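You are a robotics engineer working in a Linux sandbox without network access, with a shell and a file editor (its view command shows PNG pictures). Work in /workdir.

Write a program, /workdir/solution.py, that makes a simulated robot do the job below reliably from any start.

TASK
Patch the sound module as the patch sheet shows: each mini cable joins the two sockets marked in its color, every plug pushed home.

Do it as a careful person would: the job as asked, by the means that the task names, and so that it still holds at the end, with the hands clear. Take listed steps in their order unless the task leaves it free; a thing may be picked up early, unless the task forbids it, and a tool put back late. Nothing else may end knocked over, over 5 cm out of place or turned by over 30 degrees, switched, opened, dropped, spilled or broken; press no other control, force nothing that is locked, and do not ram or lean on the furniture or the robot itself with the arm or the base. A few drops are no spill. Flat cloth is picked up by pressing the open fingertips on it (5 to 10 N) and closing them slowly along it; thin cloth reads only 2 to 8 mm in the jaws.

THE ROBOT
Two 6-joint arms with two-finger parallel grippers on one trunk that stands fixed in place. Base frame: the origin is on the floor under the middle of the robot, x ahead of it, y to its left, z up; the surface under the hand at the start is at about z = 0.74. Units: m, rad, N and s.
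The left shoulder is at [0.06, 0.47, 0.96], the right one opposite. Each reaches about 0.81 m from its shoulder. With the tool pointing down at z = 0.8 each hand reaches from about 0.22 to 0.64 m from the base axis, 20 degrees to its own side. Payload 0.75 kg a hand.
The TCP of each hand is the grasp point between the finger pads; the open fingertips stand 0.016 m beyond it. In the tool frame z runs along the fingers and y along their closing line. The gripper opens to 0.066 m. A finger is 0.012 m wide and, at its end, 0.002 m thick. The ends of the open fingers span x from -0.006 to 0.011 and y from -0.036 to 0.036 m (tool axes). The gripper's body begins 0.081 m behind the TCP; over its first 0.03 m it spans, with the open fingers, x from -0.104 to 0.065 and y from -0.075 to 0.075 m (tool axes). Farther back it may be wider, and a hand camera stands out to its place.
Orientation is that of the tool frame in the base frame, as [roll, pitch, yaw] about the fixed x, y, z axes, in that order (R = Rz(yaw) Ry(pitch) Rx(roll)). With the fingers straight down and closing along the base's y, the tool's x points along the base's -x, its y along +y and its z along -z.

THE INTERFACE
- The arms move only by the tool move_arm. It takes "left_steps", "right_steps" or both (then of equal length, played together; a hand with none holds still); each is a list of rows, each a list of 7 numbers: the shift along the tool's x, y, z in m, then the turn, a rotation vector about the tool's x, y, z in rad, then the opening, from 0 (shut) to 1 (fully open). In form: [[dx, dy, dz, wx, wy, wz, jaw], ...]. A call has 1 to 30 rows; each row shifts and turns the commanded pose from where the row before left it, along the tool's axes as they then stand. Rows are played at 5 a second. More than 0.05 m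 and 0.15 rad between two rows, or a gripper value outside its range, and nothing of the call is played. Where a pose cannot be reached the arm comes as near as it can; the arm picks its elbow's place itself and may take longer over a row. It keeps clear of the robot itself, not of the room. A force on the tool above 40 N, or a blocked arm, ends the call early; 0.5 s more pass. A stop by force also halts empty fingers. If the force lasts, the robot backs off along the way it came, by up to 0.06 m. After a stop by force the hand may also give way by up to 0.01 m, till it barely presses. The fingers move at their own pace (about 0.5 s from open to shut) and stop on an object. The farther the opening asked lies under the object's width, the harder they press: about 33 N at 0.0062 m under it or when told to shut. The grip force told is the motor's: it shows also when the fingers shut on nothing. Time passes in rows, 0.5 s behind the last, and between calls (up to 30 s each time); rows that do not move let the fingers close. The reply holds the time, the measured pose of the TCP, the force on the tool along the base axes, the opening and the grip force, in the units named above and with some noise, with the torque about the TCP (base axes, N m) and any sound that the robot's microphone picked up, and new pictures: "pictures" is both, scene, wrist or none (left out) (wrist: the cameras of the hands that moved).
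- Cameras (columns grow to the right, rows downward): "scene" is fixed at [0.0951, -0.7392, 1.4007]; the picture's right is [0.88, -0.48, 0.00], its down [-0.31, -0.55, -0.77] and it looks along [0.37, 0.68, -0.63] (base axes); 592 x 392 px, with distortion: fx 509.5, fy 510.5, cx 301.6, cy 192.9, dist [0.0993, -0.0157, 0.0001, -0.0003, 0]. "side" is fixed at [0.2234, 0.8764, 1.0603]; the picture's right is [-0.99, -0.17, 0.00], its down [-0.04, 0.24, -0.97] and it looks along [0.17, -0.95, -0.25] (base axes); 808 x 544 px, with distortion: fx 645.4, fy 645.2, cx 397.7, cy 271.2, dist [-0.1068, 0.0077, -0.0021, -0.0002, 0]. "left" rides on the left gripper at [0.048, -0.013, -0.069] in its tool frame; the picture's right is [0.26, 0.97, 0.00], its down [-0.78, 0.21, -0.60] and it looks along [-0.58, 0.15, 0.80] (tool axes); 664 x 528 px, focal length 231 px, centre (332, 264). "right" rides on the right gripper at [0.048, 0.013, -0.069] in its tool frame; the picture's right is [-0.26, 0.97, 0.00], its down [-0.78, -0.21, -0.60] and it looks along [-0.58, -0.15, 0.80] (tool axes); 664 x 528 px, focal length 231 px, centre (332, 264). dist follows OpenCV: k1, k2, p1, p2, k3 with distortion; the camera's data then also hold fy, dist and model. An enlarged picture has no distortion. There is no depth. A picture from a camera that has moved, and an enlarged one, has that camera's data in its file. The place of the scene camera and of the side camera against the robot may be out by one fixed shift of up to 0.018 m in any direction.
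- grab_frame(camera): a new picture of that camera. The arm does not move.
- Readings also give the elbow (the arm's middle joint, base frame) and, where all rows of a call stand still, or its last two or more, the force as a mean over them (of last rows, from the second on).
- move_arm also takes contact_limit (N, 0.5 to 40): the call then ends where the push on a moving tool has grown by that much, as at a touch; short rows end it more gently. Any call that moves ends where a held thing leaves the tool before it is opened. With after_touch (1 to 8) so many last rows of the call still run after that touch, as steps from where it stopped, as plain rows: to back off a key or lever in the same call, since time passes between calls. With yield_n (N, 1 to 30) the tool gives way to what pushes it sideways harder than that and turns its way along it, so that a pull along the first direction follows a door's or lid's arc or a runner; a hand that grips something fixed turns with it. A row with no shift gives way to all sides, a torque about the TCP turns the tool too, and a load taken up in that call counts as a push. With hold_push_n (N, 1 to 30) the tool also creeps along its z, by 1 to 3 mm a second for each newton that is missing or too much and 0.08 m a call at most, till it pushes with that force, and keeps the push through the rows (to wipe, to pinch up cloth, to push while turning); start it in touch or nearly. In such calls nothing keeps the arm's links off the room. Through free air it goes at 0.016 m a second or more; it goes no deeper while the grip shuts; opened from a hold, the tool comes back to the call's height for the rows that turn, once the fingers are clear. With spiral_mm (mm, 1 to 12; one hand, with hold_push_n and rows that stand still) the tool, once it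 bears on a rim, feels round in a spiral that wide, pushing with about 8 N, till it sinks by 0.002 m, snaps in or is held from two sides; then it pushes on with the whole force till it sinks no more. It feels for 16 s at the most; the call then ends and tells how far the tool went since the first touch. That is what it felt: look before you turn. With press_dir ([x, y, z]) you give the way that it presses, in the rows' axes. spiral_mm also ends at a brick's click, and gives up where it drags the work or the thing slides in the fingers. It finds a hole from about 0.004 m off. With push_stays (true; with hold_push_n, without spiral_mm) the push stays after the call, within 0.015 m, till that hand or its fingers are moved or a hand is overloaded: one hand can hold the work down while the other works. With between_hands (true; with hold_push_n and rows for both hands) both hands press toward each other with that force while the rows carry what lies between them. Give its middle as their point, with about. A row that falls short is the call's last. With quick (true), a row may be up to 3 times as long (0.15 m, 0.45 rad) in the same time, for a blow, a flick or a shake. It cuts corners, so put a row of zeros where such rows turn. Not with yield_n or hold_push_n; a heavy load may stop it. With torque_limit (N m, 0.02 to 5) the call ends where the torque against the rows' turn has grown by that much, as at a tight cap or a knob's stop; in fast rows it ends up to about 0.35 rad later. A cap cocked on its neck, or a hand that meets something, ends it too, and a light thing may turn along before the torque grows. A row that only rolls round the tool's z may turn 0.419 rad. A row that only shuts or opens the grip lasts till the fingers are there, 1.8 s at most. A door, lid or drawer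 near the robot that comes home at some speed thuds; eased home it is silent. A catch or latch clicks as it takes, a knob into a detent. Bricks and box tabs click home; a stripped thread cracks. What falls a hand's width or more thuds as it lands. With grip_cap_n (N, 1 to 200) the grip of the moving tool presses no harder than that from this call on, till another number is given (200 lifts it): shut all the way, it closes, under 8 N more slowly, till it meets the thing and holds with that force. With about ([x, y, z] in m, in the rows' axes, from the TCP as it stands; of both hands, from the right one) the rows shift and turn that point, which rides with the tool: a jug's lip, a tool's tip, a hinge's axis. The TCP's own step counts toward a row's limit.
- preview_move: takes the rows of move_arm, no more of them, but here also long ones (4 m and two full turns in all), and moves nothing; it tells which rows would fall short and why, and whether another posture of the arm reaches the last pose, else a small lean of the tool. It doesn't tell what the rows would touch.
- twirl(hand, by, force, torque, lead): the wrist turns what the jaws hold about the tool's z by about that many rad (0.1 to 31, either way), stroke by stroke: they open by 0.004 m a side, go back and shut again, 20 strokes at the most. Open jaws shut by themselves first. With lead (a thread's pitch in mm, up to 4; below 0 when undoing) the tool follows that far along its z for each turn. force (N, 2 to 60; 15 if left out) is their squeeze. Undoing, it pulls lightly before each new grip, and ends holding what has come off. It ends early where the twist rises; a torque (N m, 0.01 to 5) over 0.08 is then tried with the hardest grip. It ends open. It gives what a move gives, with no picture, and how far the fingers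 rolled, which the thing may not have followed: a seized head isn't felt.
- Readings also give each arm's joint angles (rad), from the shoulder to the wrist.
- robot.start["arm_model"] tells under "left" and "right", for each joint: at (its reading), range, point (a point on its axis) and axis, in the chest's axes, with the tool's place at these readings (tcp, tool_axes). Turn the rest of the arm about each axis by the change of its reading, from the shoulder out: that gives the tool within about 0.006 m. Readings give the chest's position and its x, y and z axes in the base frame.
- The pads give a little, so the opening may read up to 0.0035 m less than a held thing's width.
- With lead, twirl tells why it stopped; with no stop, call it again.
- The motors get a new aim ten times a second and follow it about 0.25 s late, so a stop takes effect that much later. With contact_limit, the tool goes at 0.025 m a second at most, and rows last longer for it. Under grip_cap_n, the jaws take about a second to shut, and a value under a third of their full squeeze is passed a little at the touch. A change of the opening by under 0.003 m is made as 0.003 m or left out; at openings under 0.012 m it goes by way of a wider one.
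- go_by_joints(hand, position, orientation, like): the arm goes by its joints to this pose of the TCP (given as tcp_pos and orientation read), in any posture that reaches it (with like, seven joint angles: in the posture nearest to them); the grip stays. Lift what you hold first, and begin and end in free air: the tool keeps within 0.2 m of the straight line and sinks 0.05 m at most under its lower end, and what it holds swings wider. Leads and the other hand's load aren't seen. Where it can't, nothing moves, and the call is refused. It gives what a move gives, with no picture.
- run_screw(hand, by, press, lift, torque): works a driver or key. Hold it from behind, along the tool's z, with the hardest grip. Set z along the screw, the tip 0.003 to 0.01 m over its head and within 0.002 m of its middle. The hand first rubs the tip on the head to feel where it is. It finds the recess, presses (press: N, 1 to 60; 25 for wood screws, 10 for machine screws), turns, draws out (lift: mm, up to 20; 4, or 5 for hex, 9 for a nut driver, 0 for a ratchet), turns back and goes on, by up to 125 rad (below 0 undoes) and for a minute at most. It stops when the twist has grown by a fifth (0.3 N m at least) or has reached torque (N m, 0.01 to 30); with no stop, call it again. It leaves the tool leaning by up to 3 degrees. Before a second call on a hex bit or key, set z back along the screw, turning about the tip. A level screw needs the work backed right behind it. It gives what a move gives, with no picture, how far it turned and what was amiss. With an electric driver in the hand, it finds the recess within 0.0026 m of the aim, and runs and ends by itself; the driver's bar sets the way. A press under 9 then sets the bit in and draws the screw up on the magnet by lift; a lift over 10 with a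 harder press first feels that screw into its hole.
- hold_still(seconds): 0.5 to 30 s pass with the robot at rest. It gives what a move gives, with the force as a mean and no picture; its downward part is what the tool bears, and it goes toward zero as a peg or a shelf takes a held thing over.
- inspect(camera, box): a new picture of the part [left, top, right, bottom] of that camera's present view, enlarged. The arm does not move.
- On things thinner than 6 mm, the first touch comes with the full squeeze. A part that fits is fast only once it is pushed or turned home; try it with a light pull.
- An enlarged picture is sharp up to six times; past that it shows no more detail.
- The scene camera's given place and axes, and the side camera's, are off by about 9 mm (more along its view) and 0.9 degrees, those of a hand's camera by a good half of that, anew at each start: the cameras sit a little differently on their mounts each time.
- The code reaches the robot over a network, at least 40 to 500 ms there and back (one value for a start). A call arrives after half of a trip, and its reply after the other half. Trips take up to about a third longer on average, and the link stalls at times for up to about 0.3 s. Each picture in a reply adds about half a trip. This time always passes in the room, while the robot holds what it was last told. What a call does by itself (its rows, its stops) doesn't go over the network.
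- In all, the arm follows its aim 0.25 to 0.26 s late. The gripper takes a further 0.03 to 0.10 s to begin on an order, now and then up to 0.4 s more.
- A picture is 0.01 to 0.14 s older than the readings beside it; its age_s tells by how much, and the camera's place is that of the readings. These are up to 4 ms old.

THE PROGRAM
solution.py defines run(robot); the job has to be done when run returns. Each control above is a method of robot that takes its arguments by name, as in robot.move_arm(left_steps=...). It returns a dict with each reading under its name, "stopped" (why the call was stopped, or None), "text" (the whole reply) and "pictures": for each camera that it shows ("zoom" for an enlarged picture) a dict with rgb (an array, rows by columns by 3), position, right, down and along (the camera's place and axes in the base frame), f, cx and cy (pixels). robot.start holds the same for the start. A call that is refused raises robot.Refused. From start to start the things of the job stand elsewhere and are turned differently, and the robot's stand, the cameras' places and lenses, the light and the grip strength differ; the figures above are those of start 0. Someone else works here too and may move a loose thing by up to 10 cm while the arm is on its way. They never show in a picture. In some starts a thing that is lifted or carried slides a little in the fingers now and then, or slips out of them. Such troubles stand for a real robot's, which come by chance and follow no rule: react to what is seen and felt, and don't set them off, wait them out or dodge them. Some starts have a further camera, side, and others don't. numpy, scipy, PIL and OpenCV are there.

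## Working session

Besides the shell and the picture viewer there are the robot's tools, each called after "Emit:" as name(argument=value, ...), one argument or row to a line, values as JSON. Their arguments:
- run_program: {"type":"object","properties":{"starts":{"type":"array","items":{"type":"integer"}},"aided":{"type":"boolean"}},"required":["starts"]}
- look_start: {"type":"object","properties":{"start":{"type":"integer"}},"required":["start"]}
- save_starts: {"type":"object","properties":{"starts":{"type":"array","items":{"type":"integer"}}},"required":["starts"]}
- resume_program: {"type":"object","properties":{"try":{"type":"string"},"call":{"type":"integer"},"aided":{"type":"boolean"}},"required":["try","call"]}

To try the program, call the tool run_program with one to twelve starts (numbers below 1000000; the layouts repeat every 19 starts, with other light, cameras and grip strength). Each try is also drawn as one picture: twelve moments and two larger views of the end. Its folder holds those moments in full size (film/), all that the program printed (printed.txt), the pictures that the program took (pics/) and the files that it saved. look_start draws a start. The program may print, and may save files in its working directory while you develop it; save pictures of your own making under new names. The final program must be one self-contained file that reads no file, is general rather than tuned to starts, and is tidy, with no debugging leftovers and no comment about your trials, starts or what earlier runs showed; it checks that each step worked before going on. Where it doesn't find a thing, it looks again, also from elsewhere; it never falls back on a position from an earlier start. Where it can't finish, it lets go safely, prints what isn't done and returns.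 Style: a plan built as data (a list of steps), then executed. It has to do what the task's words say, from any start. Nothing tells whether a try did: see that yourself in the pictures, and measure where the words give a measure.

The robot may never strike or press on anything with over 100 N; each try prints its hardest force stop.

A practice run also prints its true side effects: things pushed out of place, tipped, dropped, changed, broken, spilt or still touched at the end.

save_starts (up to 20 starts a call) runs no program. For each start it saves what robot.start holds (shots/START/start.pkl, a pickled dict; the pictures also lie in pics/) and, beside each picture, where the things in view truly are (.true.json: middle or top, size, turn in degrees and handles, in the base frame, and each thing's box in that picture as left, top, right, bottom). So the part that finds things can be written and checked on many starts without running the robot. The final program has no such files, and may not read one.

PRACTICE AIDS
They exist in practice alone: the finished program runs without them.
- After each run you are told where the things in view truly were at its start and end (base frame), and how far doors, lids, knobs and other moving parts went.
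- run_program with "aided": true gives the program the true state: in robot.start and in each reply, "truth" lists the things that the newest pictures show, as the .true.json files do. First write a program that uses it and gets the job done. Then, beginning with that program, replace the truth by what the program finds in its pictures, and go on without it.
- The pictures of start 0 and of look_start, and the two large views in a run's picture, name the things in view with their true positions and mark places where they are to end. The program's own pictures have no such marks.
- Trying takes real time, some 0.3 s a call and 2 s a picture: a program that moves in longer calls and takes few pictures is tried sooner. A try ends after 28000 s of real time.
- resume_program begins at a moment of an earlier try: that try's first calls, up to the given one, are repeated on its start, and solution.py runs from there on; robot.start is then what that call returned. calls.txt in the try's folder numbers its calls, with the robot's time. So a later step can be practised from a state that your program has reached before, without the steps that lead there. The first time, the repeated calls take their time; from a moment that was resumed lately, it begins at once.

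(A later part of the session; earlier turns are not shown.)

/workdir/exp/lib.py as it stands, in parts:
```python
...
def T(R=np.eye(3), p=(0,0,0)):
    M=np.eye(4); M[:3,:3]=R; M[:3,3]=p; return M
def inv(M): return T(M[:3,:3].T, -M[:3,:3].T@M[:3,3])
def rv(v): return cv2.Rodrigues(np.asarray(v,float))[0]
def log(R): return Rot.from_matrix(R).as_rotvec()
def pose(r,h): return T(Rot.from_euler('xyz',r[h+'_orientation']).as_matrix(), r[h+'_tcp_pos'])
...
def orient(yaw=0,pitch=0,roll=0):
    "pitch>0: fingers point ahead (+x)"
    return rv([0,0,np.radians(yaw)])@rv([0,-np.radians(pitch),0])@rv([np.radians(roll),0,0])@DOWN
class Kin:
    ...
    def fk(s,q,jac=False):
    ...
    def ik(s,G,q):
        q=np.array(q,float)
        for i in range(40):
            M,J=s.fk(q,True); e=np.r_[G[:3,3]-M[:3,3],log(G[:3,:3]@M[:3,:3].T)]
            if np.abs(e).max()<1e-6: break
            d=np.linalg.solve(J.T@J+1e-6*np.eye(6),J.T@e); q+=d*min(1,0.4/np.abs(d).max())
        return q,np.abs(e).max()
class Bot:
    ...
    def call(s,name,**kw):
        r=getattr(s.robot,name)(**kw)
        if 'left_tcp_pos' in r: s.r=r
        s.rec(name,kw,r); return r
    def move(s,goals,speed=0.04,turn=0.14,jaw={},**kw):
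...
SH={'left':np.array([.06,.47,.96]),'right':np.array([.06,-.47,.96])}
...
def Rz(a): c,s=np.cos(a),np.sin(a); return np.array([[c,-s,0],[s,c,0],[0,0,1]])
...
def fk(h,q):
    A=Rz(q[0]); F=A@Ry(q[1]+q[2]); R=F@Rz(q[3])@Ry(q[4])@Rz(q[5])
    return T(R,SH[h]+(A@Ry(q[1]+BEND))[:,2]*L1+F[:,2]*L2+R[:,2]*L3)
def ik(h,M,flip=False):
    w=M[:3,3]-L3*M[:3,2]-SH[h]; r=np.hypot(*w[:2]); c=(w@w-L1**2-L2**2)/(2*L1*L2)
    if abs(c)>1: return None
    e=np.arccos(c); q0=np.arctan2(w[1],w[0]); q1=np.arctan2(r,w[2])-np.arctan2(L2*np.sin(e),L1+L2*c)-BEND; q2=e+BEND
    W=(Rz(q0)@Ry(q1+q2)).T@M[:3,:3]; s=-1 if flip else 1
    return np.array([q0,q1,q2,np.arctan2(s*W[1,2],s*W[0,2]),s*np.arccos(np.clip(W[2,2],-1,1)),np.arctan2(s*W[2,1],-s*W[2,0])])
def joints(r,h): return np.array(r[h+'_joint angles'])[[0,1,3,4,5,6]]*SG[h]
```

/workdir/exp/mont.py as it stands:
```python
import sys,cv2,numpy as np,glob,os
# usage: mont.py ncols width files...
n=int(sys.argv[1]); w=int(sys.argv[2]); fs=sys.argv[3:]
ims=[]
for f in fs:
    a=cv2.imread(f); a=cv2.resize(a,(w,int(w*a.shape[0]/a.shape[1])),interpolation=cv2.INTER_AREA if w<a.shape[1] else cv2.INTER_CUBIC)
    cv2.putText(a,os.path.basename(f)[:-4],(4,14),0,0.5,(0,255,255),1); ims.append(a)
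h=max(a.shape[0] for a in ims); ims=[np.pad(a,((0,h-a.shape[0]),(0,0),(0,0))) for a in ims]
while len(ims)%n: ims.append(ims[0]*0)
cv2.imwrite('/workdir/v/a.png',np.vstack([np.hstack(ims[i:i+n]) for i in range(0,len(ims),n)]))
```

View /workdir/v/a.png

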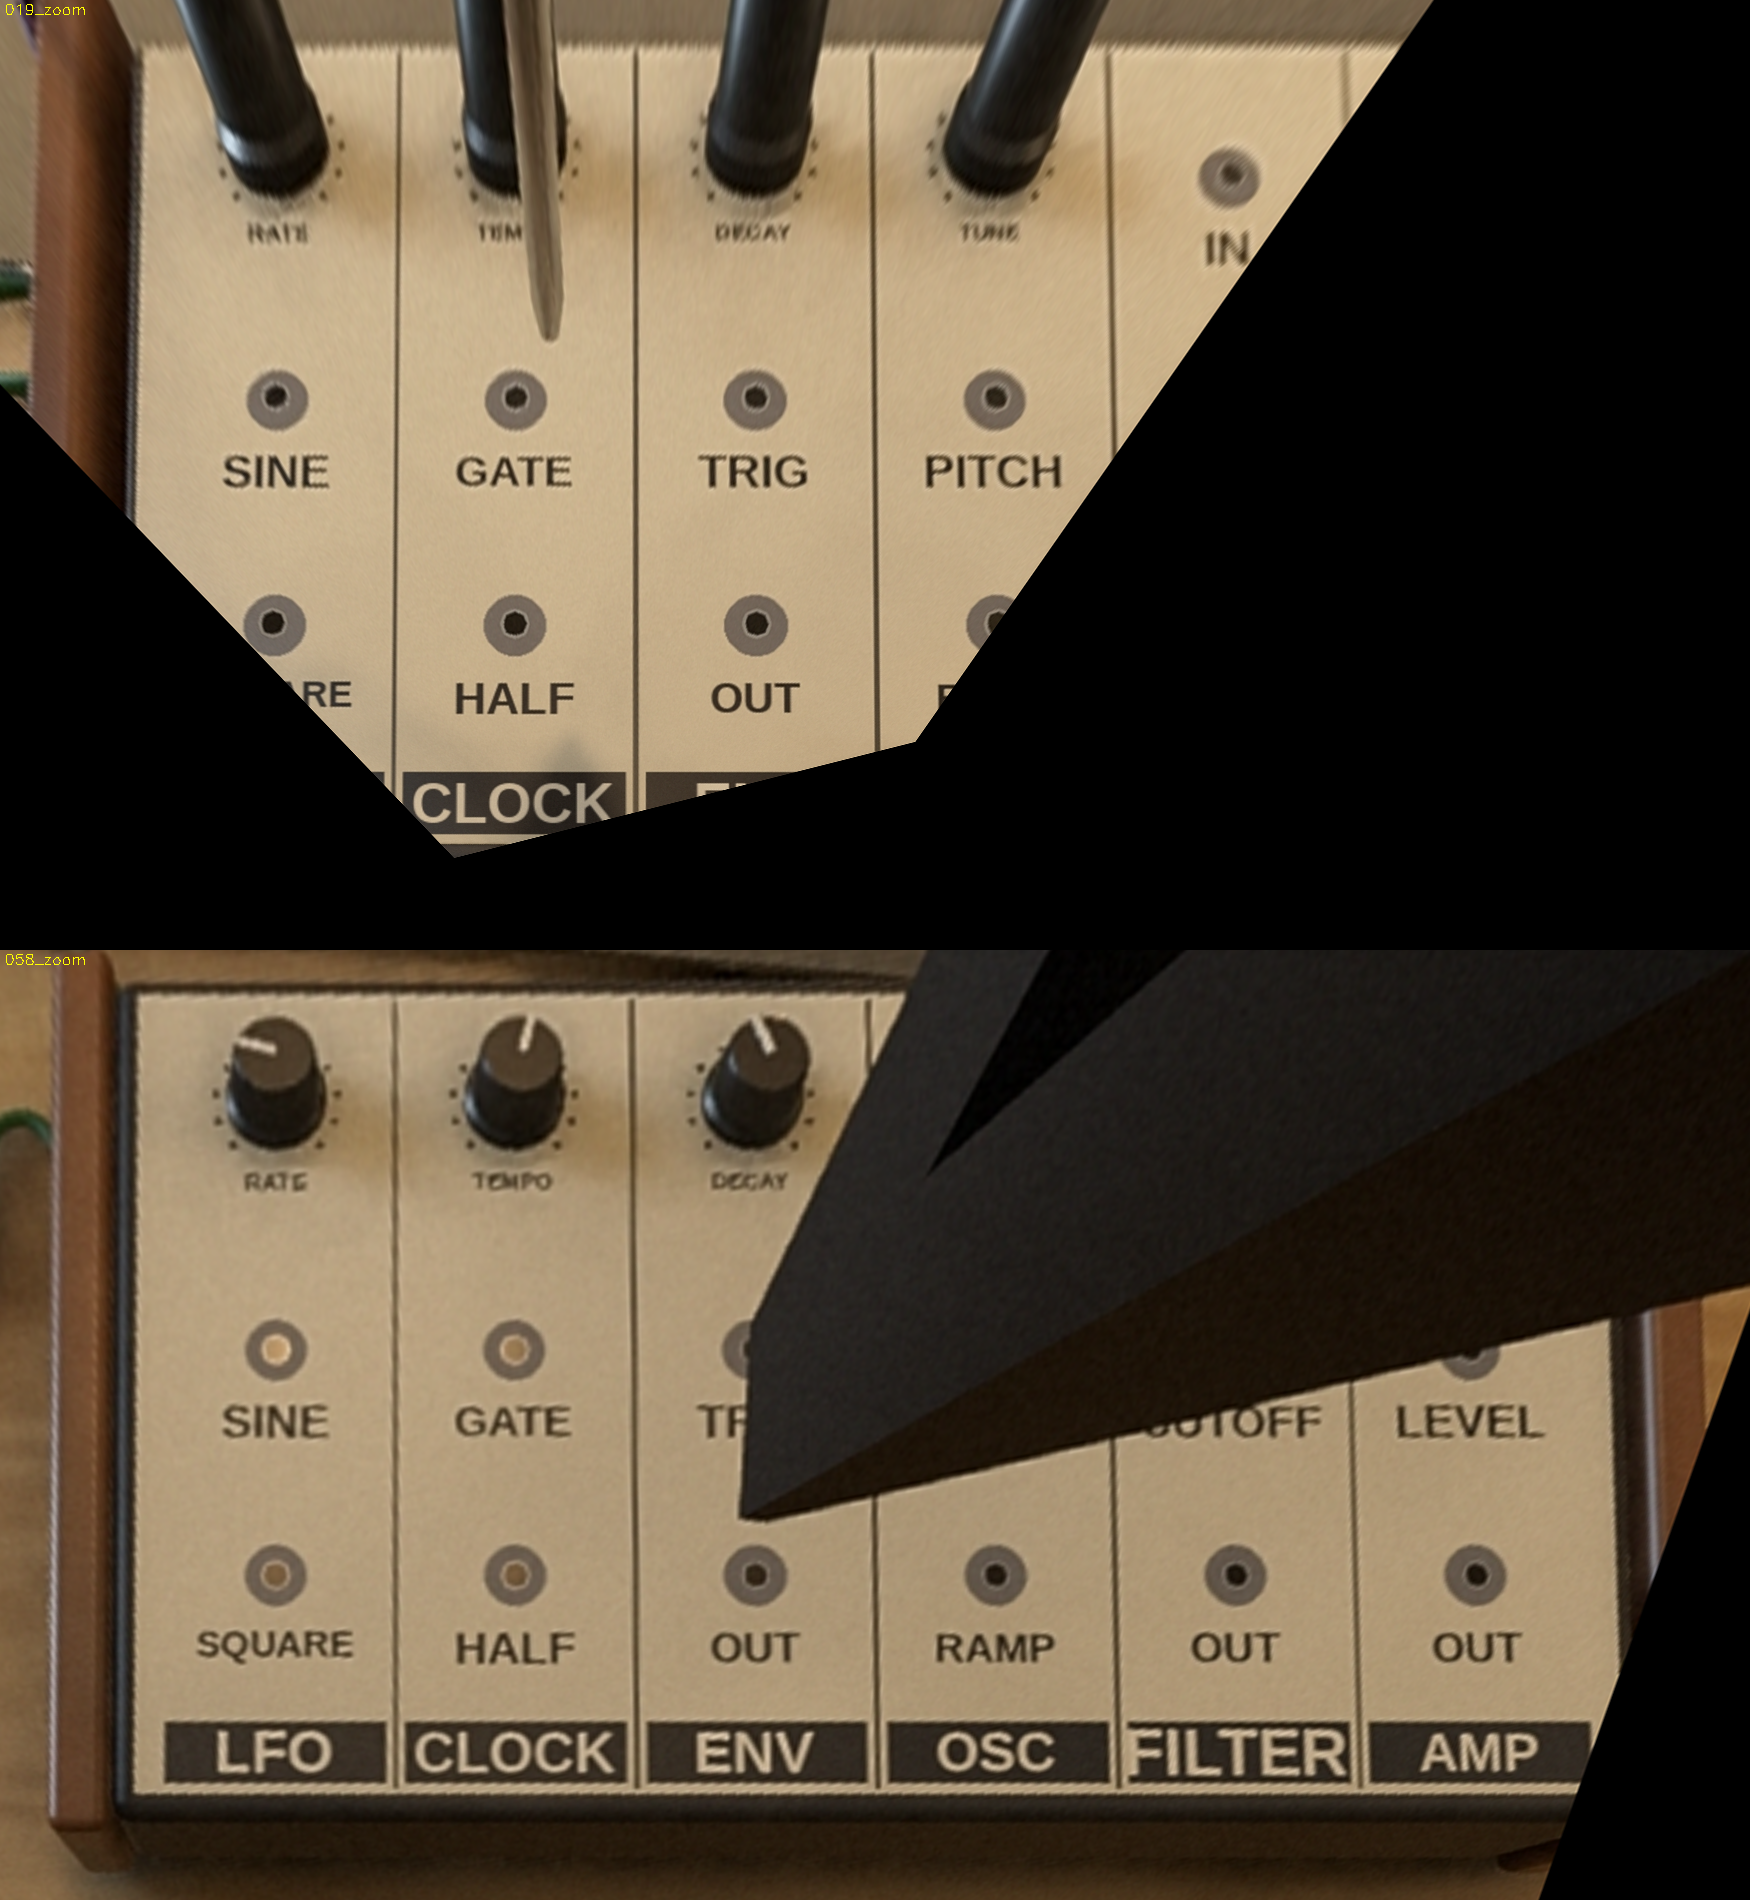

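```bash
cd /workdir
cat > solution.py <<'E'
import sys; sys.path.insert(0,'/workdir/exp')
from lib import *
def run(robot):
    b=Bot(robot); b.show=lambda h:0
    rng=np.random.default_rng(1)
    base={'left':T(orient(-10,42),[0.40,0.12,0.9]),'right':T(orient(10,42),[0.40,-0.12,0.9])}
    b.move(base)
    q={h:ik(h,base[h]) for h in base}; np.set_printoptions(precision=1)
    for i in range(26):
        G={}
        for h in base:
            s=0.04 if i<6 else 0.012 
            G[h]=fk(h,q[h]+rng.normal(0,s,6))
        b.move(G)
        if i%5==0: b.call('hold_still',seconds=1)
        if i<8: b.call('grab_frame',camera='left')
    r=b.call('go_by_joints',hand='left',position=[0.4,0.15,0.92],orientation=list(Rot.from_matrix(orient(-10,42)).as_euler('xyz')))
    print(r['text'])
    r=b.call('move_arm',left_steps=[[0,0,0,0,0,0,1]]); print(r['time'],r['left_tcp_pos'])
E
```

```text
(no output)
```

Emit:
run_program(
  starts=[1,2],
)

```text
start 1: the program ran to its end; ended at 38 s after 43 calls; force stops 0; side effects: none; picture: runs/008_start1/film.png
truly, at the start (base frame, m): yellow mini cable middle [0.414, 0.289, 0.742]; yellow mini plug middle [0.315, 0.285, 0.745], turned -77.0 degrees; yellow mini plug middle [0.324, 0.248, 0.745], turned -77.0 degrees; green mini cable middle [0.445, 0.129, 0.744]; green mini plug middle [0.347, 0.141, 0.746], turned -87.0 degrees; green mini plug middle [0.35, 0.103, 0.745], turned -86.0 degrees; red mini cable middle [0.502, -0.425, 0.742]; red mini plug middle [0.422, -0.367, 0.745], turned -115.0 degrees; red mini plug middle [0.406, -0.401, 0.745], turned -115.0 degrees; purple mini cable middle [0.368, 0.151, 0.742]; purple mini plug middle [0.272, 0.175, 0.745], turned -92.0 degrees; purple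 mini plug middle [0.27, 0.137, 0.745], turned -92.0 degrees; blue mini cable middle [0.414, -0.298, 0.742]; blue mini plug middle [0.317, -0.317, 0.745], turned -68.0 degrees; blue mini plug middle [0.331, -0.352, 0.745], turned -68.0 degrees; orange mini cable middle [0.38, -0.383, 0.746]
truly, at the end (base frame, m): yellow mini cable middle [0.414, 0.289, 0.742]; yellow mini plug middle [0.315, 0.285, 0.745], turned -77.0 degrees; yellow mini plug middle [0.324, 0.248, 0.745], turned -77.0 degrees; green mini cable middle [0.445, 0.129, 0.744]; green mini plug middle [0.347, 0.141, 0.746], turned -87.0 degrees; green mini plug middle [0.35, 0.103, 0.745], turned -86.0 degrees; red mini cable middle [0.502, -0.425, 0.742]; red mini plug middle [0.422, -0.367, 0.745], turned -115.0 degrees; red mini plug middle [0.406, -0.401, 0.745], turned -115.0 degrees; purple mini cable middle [0.368, 0.151, 0.742]; purple mini plug middle [0.272, 0.175, 0.745], turned -92.0 degrees; purple mini plug middle [0.27, 0.137, 0.745], turned -92.0 degrees; blue mini cable middle [0.414, -0.298, 0.742]; blue mini plug middle [0.317, -0.317, 0.745], turned -68.0 degrees; blue mini plug middle [0.331, -0.352, 0.745], turned -68.0 degrees; orange mini cable middle [0.38, -0.383, 0.746]
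time: 37.4
left_tcp_pos: [0.3985, 0.1505, 0.9035]
left_orientation: [3.11, 0.707, 2.951]
left_wrist_force: [2.7, -5.1, -1.1]
left_moment: [0.11, -0.05, 0.07]
left_opening: 0.066
left_finger_force: 0.2
left_joint angles: [0.962, 0.239, 0.0, 1.984, -0.955, 0.621, 1.501]
left_elbow: [0.1338, 0.364, 1.237]
right_tcp_pos: [0.3923, -0.1161, 0.8924]
right_orientation: [3.138, 0.717, -2.971]
right_wrist_force: [1.3, 3.1, -0.7]
right_moment: [-0.1, -0.08, -0.05]
right_opening: 0.066
right_finger_force: 0.0
right_joint angles: [1.021, 0.319, 0.0, 1.908, -0.979, 0.635, 1.583]
right_elbow: [0.139, -0.3409, 1.2258]
chest position: [0.0, 0.0001, 0.96]
chest axes: [[1.0, 0.0, 0.0], [0.0, 1.0, 0.0], [0.0, 0.0, 1.0]]
38.2 [0.3985, 0.1517, 0.9033]

start 2: the program ran to its end; ended at 48 s after 43 calls; force stops 0; side effects: none; picture: runs/008_start2/film.png
truly, at the start (base frame, m): yellow mini cable middle [0.45, 0.451, 0.742]; yellow mini plug middle [0.351, 0.452, 0.745], turned -79.0 degrees; yellow mini plug middle [0.358, 0.415, 0.745], turned -79.0 degrees; green mini cable middle [0.405, 0.241, 0.742]; green mini plug middle [0.311, 0.273, 0.745], turned -98.0 degrees; green mini plug middle [0.306, 0.235, 0.745], turned -98.0 degrees; red mini cable middle [0.508, -0.262, 0.743]; red mini plug middle [0.418, -0.223, 0.745], turned -103.0 degrees; red mini plug middle [0.409, -0.259, 0.746], turned -100.0 degrees; purple mini cable middle [0.387, 0.347, 0.742]; purple mini plug middle [0.287, 0.347, 0.745], turned -79.0 degrees; purple mini plug middle [0.295, 0.31, 0.745], turned -79.0 degrees; blue mini cable middle [0.407, -0.263, 0.745]; blue mini plug middle [0.338, -0.189, 0.745], turned -129.0 degrees; blue mini plug middle [0.32, -0.221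, 0.745], turned -125.0 degrees; orange mini cable middle [0.403, -0.307, 0.742]
truly, at the end (base frame, m): yellow mini cable middle [0.45, 0.451, 0.742]; yellow mini plug middle [0.351, 0.452, 0.745], turned -79.0 degrees; yellow mini plug middle [0.358, 0.415, 0.745], turned -79.0 degrees; green mini cable middle [0.405, 0.241, 0.742]; green mini plug middle [0.311, 0.273, 0.745], turned -98.0 degrees; green mini plug middle [0.306, 0.235, 0.745], turned -98.0 degrees; red mini cable middle [0.508, -0.262, 0.743]; red mini plug middle [0.418, -0.223, 0.745], turned -103.0 degrees; red mini plug middle [0.409, -0.259, 0.746], turned -100.0 degrees; purple mini cable middle [0.387, 0.347, 0.742]; purple mini plug middle [0.287, 0.347, 0.745], turned -79.0 degrees; purple mini plug middle [0.295, 0.31, 0.745], turned -79.0 degrees; blue mini cable middle [0.407, -0.263, 0.745]; blue mini plug middle [0.338, -0.189, 0.745], turned -129.0 degrees; blue mini plug middle [0.32, -0.221, 0.745], turned -125.0 degrees; orange mini cable middle [0.403, -0.307, 0.742]
time: 46.7
left_tcp_pos: [0.3986, 0.1503, 0.9045]
left_orientation: [3.112, 0.709, 2.949]
left_wrist_force: [3.1, -4.0, -1.3]
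left_moment: [0.08, -0.02, 0.07]
left_opening: 0.0661
left_finger_force: 0.0
left_joint angles: [0.962, 0.236, 0.0, 1.986, -0.958, 0.618, 1.501]
left_elbow: [0.1331, 0.3649, 1.2379]
right_tcp_pos: [0.393, -0.1153, 0.8956]
right_orientation: [3.13, 0.721, -2.979]
right_wrist_force: [1.5, 3.4, -0.6]
right_moment: [-0.11, -0.03, -0.05]
right_opening: 0.0661
right_finger_force: 0.1
right_joint angles: [1.021, 0.314, 0.0, 1.904, -0.974, 0.635, 1.581]
right_elbow: [0.138, -0.343, 1.2269]
chest position: [-0.0002, 0.0001, 0.9599]
chest axes: [[1.0, 0.0, 0.0], [0.0, 1.0, 0.0], [0.0, 0.0, 1.0]]
47.8 [0.399, 0.1509, 0.9044]
```

```bash
cd /workdir; ls -la --time-style=full-iso runs/00[89]*/ | grep -E "solution|printed|film.png|:$"; python3 -c "
import sys,glob; sys.path.insert(0,'exp')
from lib import *
np.set_printoptions(precision=0,formatter={'float':lambda x:'%5.0f'%x})
for f in sorted(glob.glob('runs/00[89]*/log.pkl'))[:1]:
  L=pickle.load(open(f,'rb'))
  for h in SH:
    print(f,h); qp=None
    for n,kw,r,cmd in L[:-2]:
      if h+'_tcp_pos' not in r: continue
      q=joints(r,h); 
      if qp is not None: print(n[:4],'moved',(q-qp)*1e3,'cmd-q',(ik(h,cmd[h])-ik(h,pose(r,h)))*1e3)
      qp=q
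"
```

```text
runs/008_start1/:
-rw-r--r--  1 agent agent 1144891 1970-01-01 00:00:00.000000000 +0000 film.png
-rw-r--r--  1 agent agent     740 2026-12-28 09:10:56.015843160 +0000 printed.txt
-rw-r--r--  1 agent agent     838 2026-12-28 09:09:28.384918671 +0000 solution.py
runs/008_start2/:
-rw-r--r--  1 agent agent 1339494 1970-01-01 00:00:00.000000000 +0000 film.png
-rw-r--r--  1 agent agent     748 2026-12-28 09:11:10.922823472 +0000 printed.txt
-rw-r--r--  1 agent agent     838 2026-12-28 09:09:29.649425506 +0000 solution.py
runs/008_start1/log.pkl left
move moved [  -35  -258   866   967  -910  -587] cmd-q [   -1   -17     8    18    -2   -12]
move moved [   14     0    21   -28    25     4] cmd-q [   -0    16     1    -2     7     1]
hold moved [    0     0     0    -5     7     3] cmd-q [   -1    17     0     2     1    -3]
move moved [  -42    -5   -26    68   -25   -31] cmd-q [   -2   -18    -6    11    -8    -5]
move moved [  -80   -65     0   -28     2    17] cmd-q [   -1   -22     7    -2    -3     1]
move moved [   80    -3    12     7   -51   -23] cmd-q [    6   -10    10    11   -12   -12]
move moved [   54    76     5   -26    58    -1] cmd-q [   -4    15    10     3     9    -5]
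move moved [  -19     4   -45   -19    -3    10] cmd-q [   -7   -12     1     8    -6   -13]
hold moved [    0     0     0     0    -6     0] cmd-q [   -6   -11     2     7    -3   -12]
move moved [  -12    -2    31    56    -8    -3] cmd-q [   -7   -13    12     9    -5   -10]
move moved [   14     0     4    -7    -2    15] cmd-q [    0   -14    -0     3     5     2]
move moved [   -7    -2    -9    -2     0    14] cmd-q [   -3   -20    -0    11   -10   -11]
move moved [   17    -1     0     0     0    -1] cmd-q [    1   -20     8     6    -3    -8]
move moved [    0   -18    -7     9    31   -27] cmd-q [   -2   -19    -6     5    -2    -4]
hold moved [    0    -3    -2     0     0     0] cmd-q [   -3   -14    -7     5     1    -6]
move moved [  -21    -2    18    -4   -31    -7] cmd-q [   -4     7     5    -7    -4     2]
move moved [    6     0     2    -5     5     7] cmd-q [    2    -2     2    11    -3    -8]
move moved [  -18     2   -20     2     5     4] cmd-q [   -0     5    -1     4    -2     2]
move moved [    4    -2    13     3    -5     3] cmd-q [    3     2    12     1    -7     3]
move moved [   14     0     0    33     0   -14] cmd-q [    2     6     2     3     6    -1]
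hold moved [    0     0     0     4     0    -1] cmd-q [    1     5     2     1     6    -1]
move moved [    1   -11     5   -56     9    17] cmd-q [    5   -19     7    -0    -1     1]
move moved [  -10     0    -2    28   -16     4] cmd-q [   -5    15    -6    16    -8   -11]
move moved [    0     0     4    -2    -2     0] cmd-q [   -1    14     1    -3    -0     3]
move moved [   -4     0     1    -5     0   -18] cmd-q [   -7     7     8     6    -1   -16]
move moved [    7     0     0   -19    20     9] cmd-q [    1    13     5     1     6    -4]
hold moved [    0     0     2     0     3    -2] cmd-q [    2    12     6     0     1    -2]
move moved [    4     0     2     1   -21     9] cmd-q [    1     5     8    10    -9    -2]
move moved [    2     0     0    11     7   -11] cmd-q [   -3    -2     1     7     5    -5]
move moved [    5     0   -12     3     0     4] cmd-q [    1    15   -10     7     5     0]
move moved [  -26     0    -2    16     0     7] cmd-q [   -1    11     5     2    -5     3]
move moved [    5     0     9   -14    -2    -9] cmd-q [    3    13     1    -5    -3    -2]
hold moved [    0     0     0     0     0    -3] cmd-q [    3    13    -1    -7    -2     4]
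runs/008_start1/log.pkl right
move moved [  642   398   256  -982  -943  1204] cmd-q [   -6    12   -13    -8   -17    -2]
move moved [  -16    31     4   -11    -8    37] cmd-q [  -11     4    -1    15    -7   -17]
hold moved [    0     0     0     2     0    -2] cmd-q [  -12     3    -1    13    -8   -15]
move moved [  -14    -1    -9    -9    48     5] cmd-q [   -7   -30    -6    -3    -6    -1]
move moved [  112   -37    -5    72   -19     0] cmd-q [   -3   -24   -19    21   -11   -16]
move moved [  -86    -2    -2   -68   -31   -47] cmd-q [   -6   -17    -5    11    -7   -15]
move moved [   32    -2    33    -4   -49     0] cmd-q [    2   -22     4     8    -9    -6]
move moved [  -25    46   -92    16    92   -10] cmd-q [   -0     8    -7     3    -0     7]
hold moved [    0     2    -6     0     4    -2] cmd-q [   -1     4    -2     5    -6     2]
move moved [   -5     1    58    -5   -56     0] cmd-q [   -4   -30    16     0   -17     4]
move moved [    0    -1     3     3    16   -24] cmd-q [    7   -21     2    -8     0    16]
move moved [   -2     0     4    -3    -7    15] cmd-q [   -4   -17    15     2   -19    10]
move moved [    0     0    -5     7    -7    25] cmd-q [   -1   -24    -5     0   -12     8]
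move moved [  -17    -2    -2   -18     0     5] cmd-q [   -0   -17    -3     5    -4     2]
hold moved [    0     0    -2     0    -2     0] cmd-q [    0   -17    -1     3    -4     5]
move moved [   10    -5    -5    28    11   -16] cmd-q [    4   -32    -0     0   -10     9]
move moved [    9    -2     0   -31    -7    28] cmd-q [    6   -25     2     1    -9     3]
move moved [  -16     0    14    17    22   -22] cmd-q [    5   -14     8     4     1    10]
move moved [  -10     0     0   -12    -8     7] cmd-q [    2    -7    -5    -9   -10    16]
move moved [    9     0   -19    11   -11     3] cmd-q [    4   -16     0    -1   -10    10]
hold moved [    1     0     0     0    -2     2] cmd-q [    4   -15     1    -2    -8    11]
move moved [   16    -2    33    15    -7    -2] cmd-q [    3   -28     8     6    -8    -1]
move moved [    2     0   -11   -21     6   -17] cmd-q [    0   -22    -7    -2    -5    -1]
move moved [   -7     0    -1    -8    -9    17] cmd-q [   -3   -15   -10     4    -8     4]
move moved [    3     0   -13    15     3   -17] cmd-q [    3   -10    -7     5    -4     1]
move moved [  -17     0     7   -14     0    22] cmd-q [   -3    -7     0    12    -2    -9]
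hold moved [    0     0     0     9     4    -8] cmd-q [   -2    -7     1     3    -5     1]
move moved [   17     0    -1     4   -14   -14] cmd-q [    4   -17    -5     2    -7     3]
move moved [   -7     0   -20    26     9     5] cmd-q [   -3   -10    -5     8    -3    -1]
move moved [    0     0     7   -26    12     2] cmd-q [    1    -8     7     4    -6    -3]
move moved [    4     0     7    -4    12     8] cmd-q [    3   -11     2     7     2    -3]
move moved [   19    -2    11     7   -16    16] cmd-q [   -0   -13     3     3    -7     1]
hold moved [    0     0     2     2     0     0] cmd-q [   -1   -13     2     5    -7    -2]
```

```bash
cd /workdir
cat > exp/vis.py <<'E'
import numpy as np, cv2, json
from lib import T, inv, rv, log
def unit(v): return v/np.linalg.norm(v,axis=-1,keepdims=True)
def ap(M,P): return np.asarray(P)@M[:3,:3].T+M[:3,3]
class Pic:
    def __init__(s,d):
        s.rgb=d['rgb']; s.f=d['f']; s.c=np.array([d['cx'],d['cy']])-.5
        u,_,vt=np.linalg.svd(np.array([d['right'],d['down'],d['along']]).T)
        s.pose=T(u@vt,d['position']); s.size=np.array(s.rgb.shape[1::-1])
        s.log=np.log(cv2.GaussianBlur(s.rgb.astype(np.float32),(0,0),0.8)+12)
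    def px(s,P):
        P=np.asarray(P); return P[...,:2]/np.maximum(P[...,2:],1e-4)*s.f+s.c
    def ray(s,u):
        d=(np.asarray(u)-s.c)/s.f; return np.concatenate([d,np.ones_like(d[...,:1])],-1)
    def inside(s,u,m=1): return ((u>=m)&(u<=s.size-1-m)).all(-1)
def sample(im,u):
    u=np.clip(u,-1e4,1e4).astype(np.float32); sh=u.shape[:-1]; u=u.reshape(-1,sh[-1],2)
    return cv2.remap(im,u[...,0],u[...,1],cv2.INTER_LINEAR,borderMode=cv2.BORDER_REPLICATE).reshape(sh+im.shape[2:])
def load(f):
    d=json.load(open(f[:-4]+'.json')); d['rgb']=cv2.imread(f)[:,:,::-1].copy(); return Pic(d)
PX,PY=0.046,0.048
SOCK=np.array([[(r-1)*PX,(2.5-c)*PY,0] for r in range(3) for c in range(6) if r<2 or c>3])
def panel_edges():
    a=np.arange(20)*np.pi/10; D=np.stack([np.cos(a),np.sin(a),0*a],1)
    P=[s+0.0061*D for s in SOCK]; N=[D for s in SOCK]
    for y in np.arange(-2,3)*PY:
        for sg in(-1,1):
            x=np.linspace(-0.072,0.066,14); P.append(np.stack([x,0*x+y+sg*0.0004,0*x],1)); N.append(np.tile([0,sg,0],(14,1)))
    for c in range(6):
        y=(2.5-c)*PY+np.linspace(-0.019,0.019,6); P.append(np.stack([0*y-0.0761,y,0*y],1)); N.append(np.tile([1,0,0],(6,1)))
    return np.vstack(P),np.vstack(N).astype(float)
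EP,EN=panel_edges()
def peaks(score,t):
    k=np.clip(score.argmax(1),1,len(t)-2); i=np.arange(len(k)); a,b,c=score[i,k-1],score[i,k],score[i,k+1]
    return t[k]+(t[1]-t[0])*np.clip(0.5*(a-c)/np.minimum(a-2*b+c,-1e-9),-1,1),b
def fit_panel(pic,M,reaches=(0.003,0.002,0.001,0.001)):
    grey=pic.log.mean(2)
    for reach in reaches:
        Q=ap(M,EP); u=pic.px(Q); tan=pic.px(ap(M,EP+np.cross(EN,[0,0,1e-4])))-u
        n=unit(tan[:,::-1]*[1,-1]+1e-12); sc=((pic.px(ap(M,EP+EN*1e-4))-u)*n).sum(1)*1e4; n*=np.sign(sc)[:,None]; sc=abs(sc)
        ok=pic.inside(u,4)&(Q[:,2]>0.02)
        if ok.sum()<20: return M,0,0
        u,n,P,r=u[ok],n[ok],EP[ok],np.maximum(sc[ok]*reach,2.5)
        t=np.linspace(-1,1,25); w=u[:,None]+n[:,None]*(r[:,None]*t)[...,None]
        g=sample(grey,w+n[:,None])-sample(grey,w-n[:,None]); d,st=peaks(np.minimum(g,0.8+0.1*g)*(1-0.4*t*t),t)
        goal=u+n*(d*r)[:,None]; good=st>0.08
        for it in range(6):
            Q=ap(M,P); e=((goal-pic.px(Q))*n).sum(1)
            G=np.c_[n,-(n*Q[:,:2]).sum(1)/Q[:,2]]*(pic.f/Q[:,2:]); J=np.c_[G,np.cross(Q,G)]
            w=good/(1+(e/np.maximum(0.4,r*0.5*0.7**it))**2)**2
            x=np.linalg.solve((J.T*w)@J+np.diag([1e4]*3+[1e2]*3),(J.T*w)@e); M=T(rv(x[3:]),x[:3])@M
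    inl=good&(abs(e)<0.8)
    return M,inl.sum(),inl.sum()/len(inl)
def find_panel(pic,prior,spread):
    res=0.001; hx,hy=0.075+spread,0.15+spread
    X,Y=np.meshgrid(np.arange(-hx,hx,res/2),np.arange(-hy,hy,res/2),indexing='ij')
    u=pic.px(ap(prior,np.stack([X,Y,0*X],-1)))
    g=cv2.resize(np.where(pic.inside(u),sample(pic.log.mean(2),u),0).astype(np.float32),None,fx=.5,fy=.5,interpolation=cv2.INTER_AREA)
    g=cv2.GaussianBlur(g,(0,0),0.8); I,J=np.indices(g.shape); a=np.arange(12)*np.pi/6
    ring=lambda r:np.array([sample(g,np.stack([J+r*np.cos(b),I+r*np.sin(b)],-1)) for b in a])
    diff=np.sort(ring(8.5)-ring(4),0); resp=np.minimum(diff[1],0.5)-0.3*(diff[10]-diff[1])+0.1*diff.mean(0).clip(0,.6)
    k=np.argwhere((resp==cv2.dilate(resp.astype(np.float32),np.ones((11,11))))&(resp>0.04)); k=k[np.argsort(-resp[tuple(k.T)])[:40]]
    C=(k+.25)*res-[hx,hy]; z=C@[1,1j]; m=SOCK[:,:2]@[1,1j]; best={}
    for i in range(len(z)):
        for j in range(len(z)):
            s=(z[j]-z[i])/(1j*PY)
            if abs(abs(s)-1)>0.2 or abs(np.angle(s))>0.35: continue
            for a0 in m:
                if abs(z[i]-a0)>spread*1.3: continue
                D=abs((z[i]+s*(m-a0))[:,None]-z); hit=D.min(1)<0.005+0.04*abs(m-a0)
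                if hit.sum()>=3: best[tuple(np.where(hit,D.argmin(1),-1))]=hit.sum()
    out=(prior,0,0)
    for key in sorted(best,key=lambda k:-best[k])[:4]:
        key=np.array(key); hit=key>=0; U=pic.px(ap(prior,np.c_[C[key[hit]],np.zeros(hit.sum())])); M=prior
        for it in range(8):
            Q=ap(M,SOCK[hit]); e=((U-pic.px(Q))*Q[:,2:]/pic.f).ravel(); G=np.concatenate([np.tile(np.eye(2),(len(Q),1,1)),-(Q[:,:2]/Q[:,2:])[...,None]],2).reshape(-1,3)
            Jc=np.c_[G,np.cross(np.repeat(Q,2,0),G)]; w=1/(1+(e/(0.03*0.6**it+0.001))**2); D=M@inv(prior); L=np.diag([1e-3]*3+[1e-4]*3)
            x=np.linalg.solve((Jc.T*w)@Jc+L,(Jc.T*w)@e-L@np.r_[D[:3,3],log(D[:3,:3])]); M=T(rv(x[3:]),x[:3])@M
        r=fit_panel(pic,M)
        if r[1]>out[1]: out=r
    return out
# plug: distance back from the tip, radius
PIN,BAR,END=0.014,0.040,0.050
def plug_outline(tip,ax,segs):
    "silhouette points and outward normals (camera frame) of (from, to, r0, r1, count) stretches"
    P=[];N=[]
    side=unit(np.cross(ax,tip)); near=np.cross(ax,side); dist=-(tip@near); near*=np.sign(dist); dist=abs(dist)
    for a,b,r0,r1,n in segs:
        s=np.linspace(a,b,n)[:,None]; r=np.linspace(r0,r1,n)[:,None]; k=r/dist
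        for sg in(-1,1):
            nn=sg*side*np.sqrt(1-k*k)+near*k; P.append(tip-ax*s+nn*r); N.append(nn)
    return np.vstack(P),np.vstack(N)
def draw_plug(pic,tip,ax,im,col=(0,255,0)):
    side=unit(np.cross(ax,tip)); near=np.cross(ax,side); a=np.linspace(0,2*np.pi,40)[:,None]
    for s,r in[(0,.001),(.0025,.00175),(PIN,.0055),(BAR,.0055),(BAR,.0045),(END,.0028)]:
        for u in pic.px(tip-ax*s+r*(side*np.cos(a)+near*np.sin(a))): cv2.circle(im,tuple(np.round(u*8).astype(int)),4,col,-1,cv2.LINE_AA,3)
    for u in pic.px(plug_outline(tip,ax,[(.0025,PIN,.00175,.00175,12),(PIN,BAR,.0055,.0055,20),(BAR,END,.0045,.0028,8)])[0]): cv2.circle(im,tuple(np.round(u*8).astype(int)),4,col,-1,cv2.LINE_AA,3)
E
python3 -c "
import sys,time,pickle; sys.path.insert(0,'exp')
from vis import *
from lib import *
W=T(Rz(0.07),[0.46,0,0.787])
for f in ['007_start0/pics/015_left','007_start0/pics/017_left','007_start0/pics/019_zoom','007_start0/pics/018_zoom','004_start0/pics/005_left','007_start0/pics/000_left','007_start0/pics/000_right','007_start0/pics/020_zoom','003_start0/pics/061_zoom']:
    p=load('runs/'+f+'.png'); t=time.time(); M,n,fr=find_panel(p,inv(p.pose)@W,0.025); B=p.pose@M
    print(f,n,round(fr,2),B[:3,3],np.degrees(log(B[:3,:3])),round(time.time()-t,2))
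import glob
for st,W in((1,T(Rz(0.14),[0.4,-0.113,0.787])),(2,T(Rz(-0.04),[0.4,0.04,0.787]))):
  for f in sorted(glob.glob(f'runs/008_start{st}/pics/*left.png')):
    p=load(f); M,n,fr=find_panel(p,inv(p.pose)@W,0.035); B=p.pose@M
    print(f,n,round(fr,2),B[:3,3],np.degrees(log(B[:3,:3])))
"; python3 exp/mont.py 2 900 runs/007_start0/pics/018_zoom.png runs/007_start0/pics/020_zoom.png  runs/006_start0/pics/010_zoom.png runs/003_start0/pics/059_zoom.png
```

```text
007_start0/pics/015_left 253 0.91 [0.4585 0.009  0.7812] [0.0059 0.5907 5.127 ] 0.1
007_start0/pics/017_left 334 0.85 [0.4595 0.0095 0.7827] [0.0031 0.5158 5.2082] 0.07
007_start0/pics/019_zoom 234 0.84 [0.4597 0.0096 0.7828] [-0.0296  0.633   5.2459] 0.06
007_start0/pics/018_zoom 0 0 [0.46  0.    0.787] [0.     0.     4.0107] 0.05
004_start0/pics/005_left 336 0.74 [0.459  0.0015 0.7907] [-0.3094  1.4838  3.3039] 0.1
007_start0/pics/000_left 255 0.56 [ 0.4568 -0.0004  0.7864] [-0.3091  1.744   3.9699] 0.1
007_start0/pics/000_right 286 0.63 [ 0.4587 -0.0083  0.7765] [-1.1375  3.8859  3.0241] 0.09
007_start0/pics/020_zoom 313 0.81 [ 0.4656 -0.0302  0.7765] [ 0.0453 -0.406   3.3351] 0.1
003_start0/pics/061_zoom 371 0.81 [ 0.4654 -0.0296  0.7766] [ 0.0551 -0.4218  3.3398] 0.08
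runs/008_start1/pics/000_left.png 376 0.83 [ 0.3925 -0.0927  0.7769] [ 3.1329 -4.3613  4.0996]
runs/008_start1/pics/004_left.png 0 0 [ 0.4   -0.113  0.787] [0.     0.     8.0214]
runs/008_start1/pics/007_left.png 0 0 [ 0.4   -0.113  0.787] [0.     0.     8.0214]
runs/008_start1/pics/009_left.png 87 0.35 [ 0.4183 -0.1502  0.7816] [ 3.3076 -2.7106  3.4155]
runs/008_start1/pics/011_left.png 52 0.19 [ 0.4544 -0.0932  0.7863] [ 4.0695 -2.3147 -5.5095]
runs/008_start1/pics/013_left.png 0 0 [ 0.4   -0.113  0.787] [ 0.     -0.      8.0214]
runs/008_start1/pics/017_left.png 0 0 [ 0.4   -0.113  0.787] [ 0.     -0.      8.0214]
runs/008_start1/pics/019_left.png 0 0 [ 0.4   -0.113  0.787] [-0.      0.      8.0214]
runs/008_start1/pics/021_left.png 0 0 [ 0.4   -0.113  0.787] [-0.      0.      8.0214]
runs/008_start2/pics/000_left.png 360 0.79 [0.412  0.0361 0.775 ] [ 0.1068  0.3764 -6.7912]
runs/008_start2/pics/004_left.png 216 0.95 [0.4134 0.0457 0.7784] [ 2.792  -0.2066 -5.6185]
runs/008_start2/pics/007_left.png 228 0.93 [0.416  0.0461 0.7797] [ 2.9083 -0.5615 -5.466 ]
runs/008_start2/pics/009_left.png 295 0.9 [0.4197 0.0461 0.7811] [ 2.8909 -0.8082 -5.3603]
runs/008_start2/pics/012_left.png 168 0.91 [0.4178 0.0478 0.7797] [ 2.9627 -0.8332 -5.2839]
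runs/008_start2/pics/014_left.png 181 0.91 [0.4134 0.046  0.7784] [ 2.7448 -0.0514 -5.6239]
runs/008_start2/pics/018_left.png 183 0.94 [0.4151 0.0472 0.7791] [ 2.8494 -0.3314 -5.5148]
runs/008_start2/pics/020_left.png 208 0.94 [0.4155 0.0463 0.7792] [ 2.8824 -0.3569 -5.4909]
runs/008_start2/pics/022_left.png 181 0.95 [0.4148 0.0467 0.7792] [ 2.8915 -0.2791 -5.4597]
```

View /workdir/v/a.png

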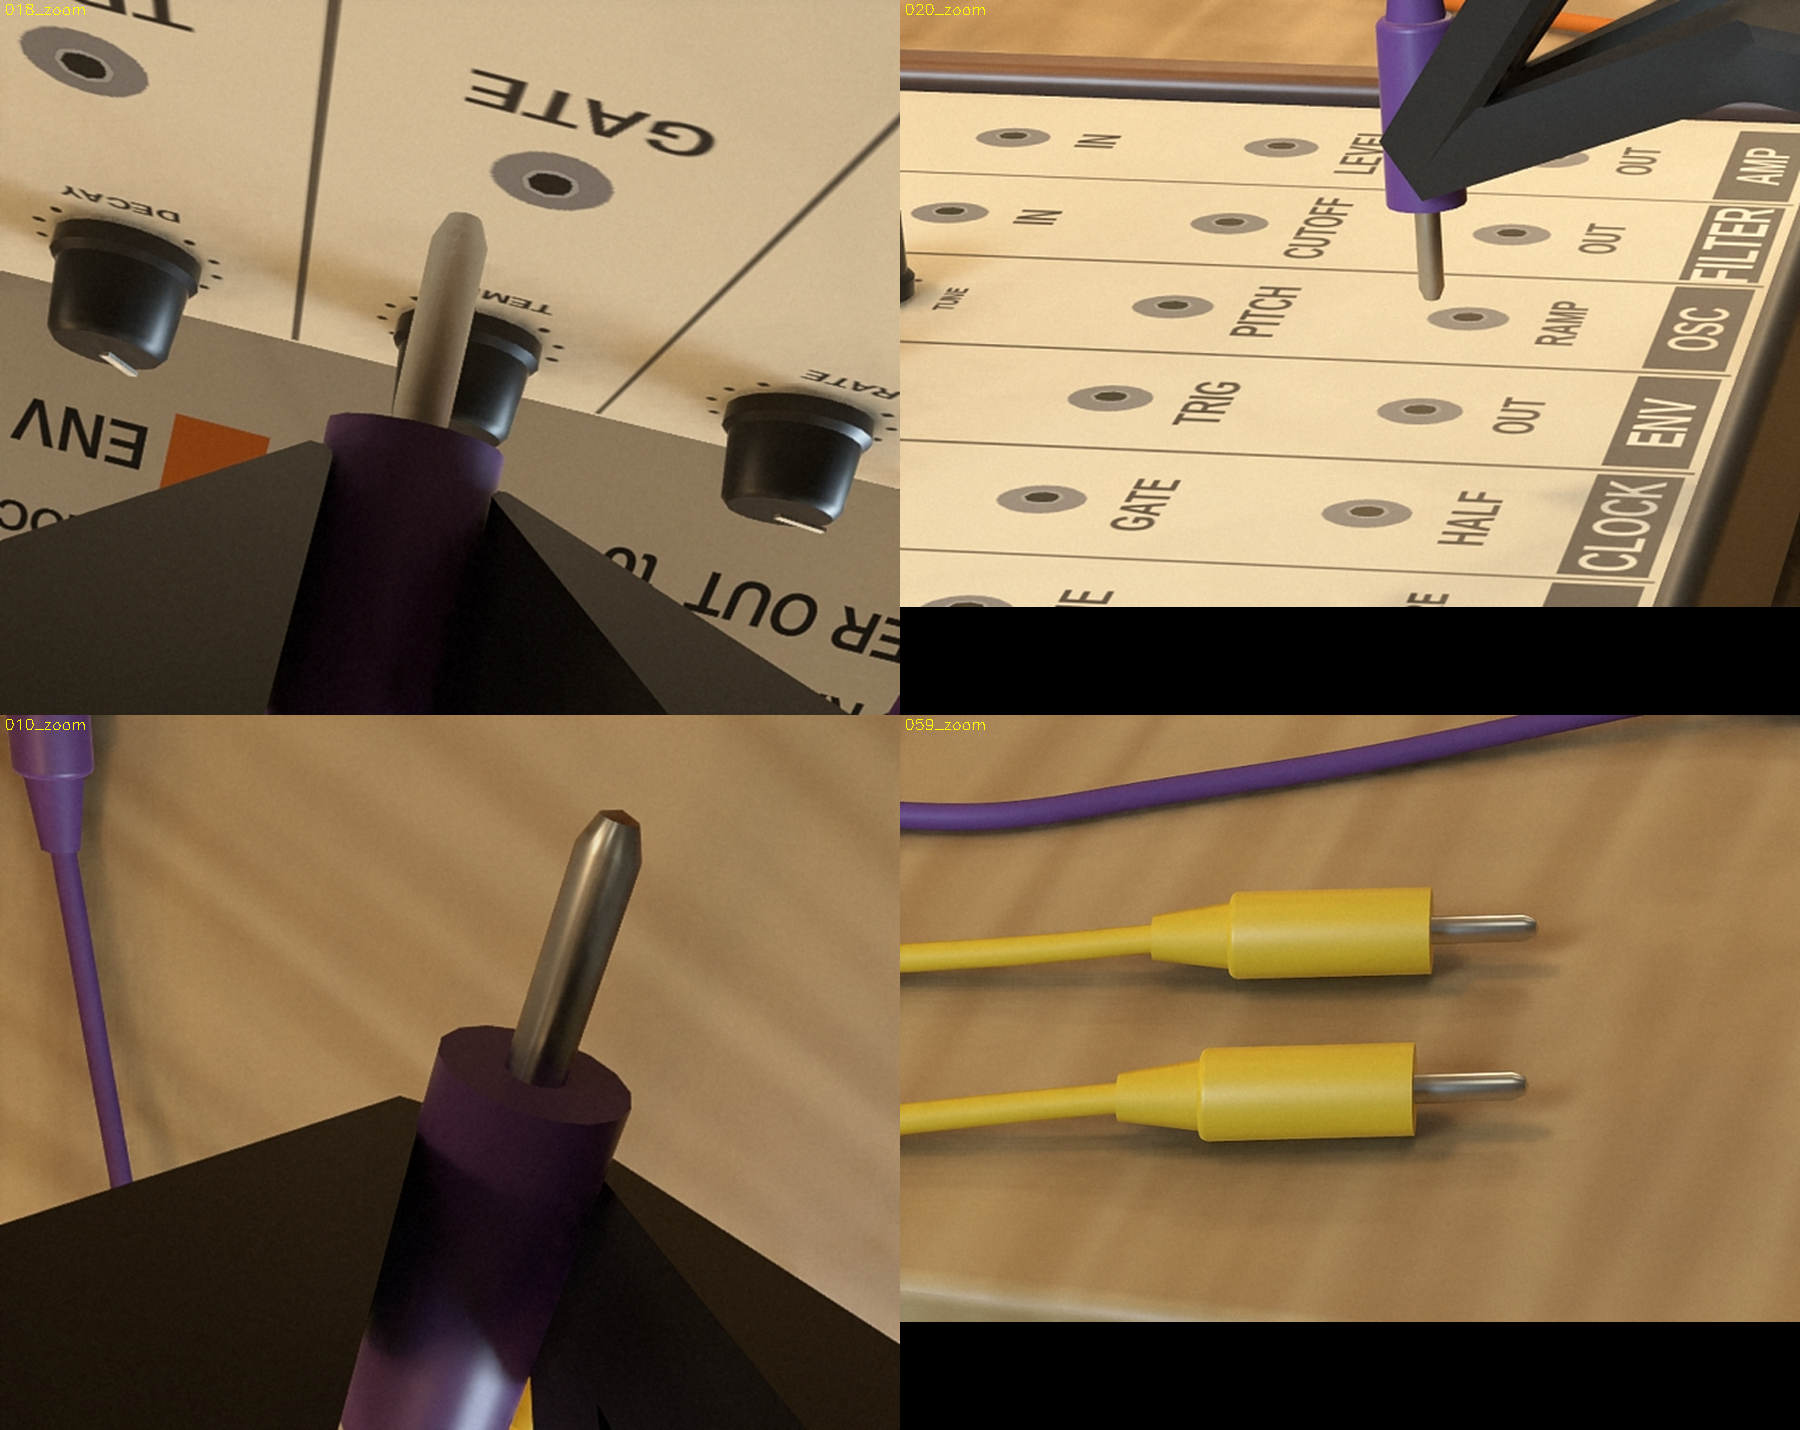

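```bash
cd /workdir; python3 -c "
import sys,time,pickle; sys.path.insert(0,'exp')
from vis import *
from lib import *
from scipy.optimize import least_squares
W=T(Rz(0.07),[0.46,0,0.787]); d='runs/007_start0/pics/'
w=load(d+'019_zoom.png'); Mw=find_panel(w,inv(w.pose)@W,0.025)[0]; z=load(d+'018_zoom.png')
s=load(d+'020_zoom.png'); Ms=find_panel(s,inv(s.pose)@W,0.025)[0]
def tri(a,b):
    r=least_squares(lambda P:np.r_[z.px(ap(Mw,P))-a,s.px(ap(Ms,P))-b],[-0.046,0.07,0.02]); return r.x,r.fun
k=664/900;j=808/900
tip,e=tri(np.array([461,214.5])*k-.5,np.array([532,297])*j-.5); print(tip,e)
fr,e=tri(np.array([415,437])*k-.5,np.array([526.5,204])*j-.5); print(fr,e,np.linalg.norm(fr-tip),unit(tip-fr))
rear=least_squares(lambda P:np.r_[s.px(ap(Ms,P))-(np.array([511,22])*j-.5),(P[1]-(fr+(fr-tip)*26/14)[1])*1e4],fr).x; print(rear,np.linalg.norm(rear-fr),unit(tip-rear))
L=pickle.load(open('runs/007_start0/log.pkl','rb')); r=L[14][2]; H=pose(r,'left'); C=inv(H)@w.pose; print(C)
print('tip tool',ap(C@Mw,tip),'axis',(C@Mw)[:3,:3]@unit(tip-rear),'cam',ap(Mw,tip),Mw[:3,:3]@unit(tip-rear))
print(L[14][3]['left'])
im=z.rgb.copy(); draw_plug(z,ap(Mw,tip),Mw[:3,:3]@unit(tip-rear),im); im2=s.rgb.copy(); draw_plug(s,ap(Ms,tip),Ms[:3,:3]@unit(tip-rear),im2)
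cv2.imwrite('v/a.png',np.hstack([im,im2[:528]])[:,:,::-1])
"
```

```text
[-0.0539  0.0602  0.028 ] [-0.5194  1.0202  0.8154  2.1441]
[-0.0531  0.0605  0.0418] [-0.2237  0.44    0.2031  0.9159] 0.013835757811549698 [-0.0571 -0.0202 -0.9982]
[-0.0511  0.061   0.0683] 0.02653564453267818 [-0.0702 -0.0198 -0.9973]
[[ 0.2542 -0.7748 -0.5788  0.048 ]
 [ 0.9672  0.2036  0.1521 -0.0115]
 [-0.     -0.5985  0.8011 -0.0686]
 [ 0.      0.      0.      1.    ]]
tip tool [0.0258 0.0018 0.0186] axis [ 0.8378 -0.0111  0.5458] cam [ 0.0072 -0.0322  0.0848] [ 0.2022 -0.9781 -0.0494]
[[-0.6157  0.      0.788   0.3998]
 [ 0.      1.      0.      0.066 ]
 [-0.788   0.     -0.6157  0.835 ]
 [ 0.      0.      0.      1.    ]]
```

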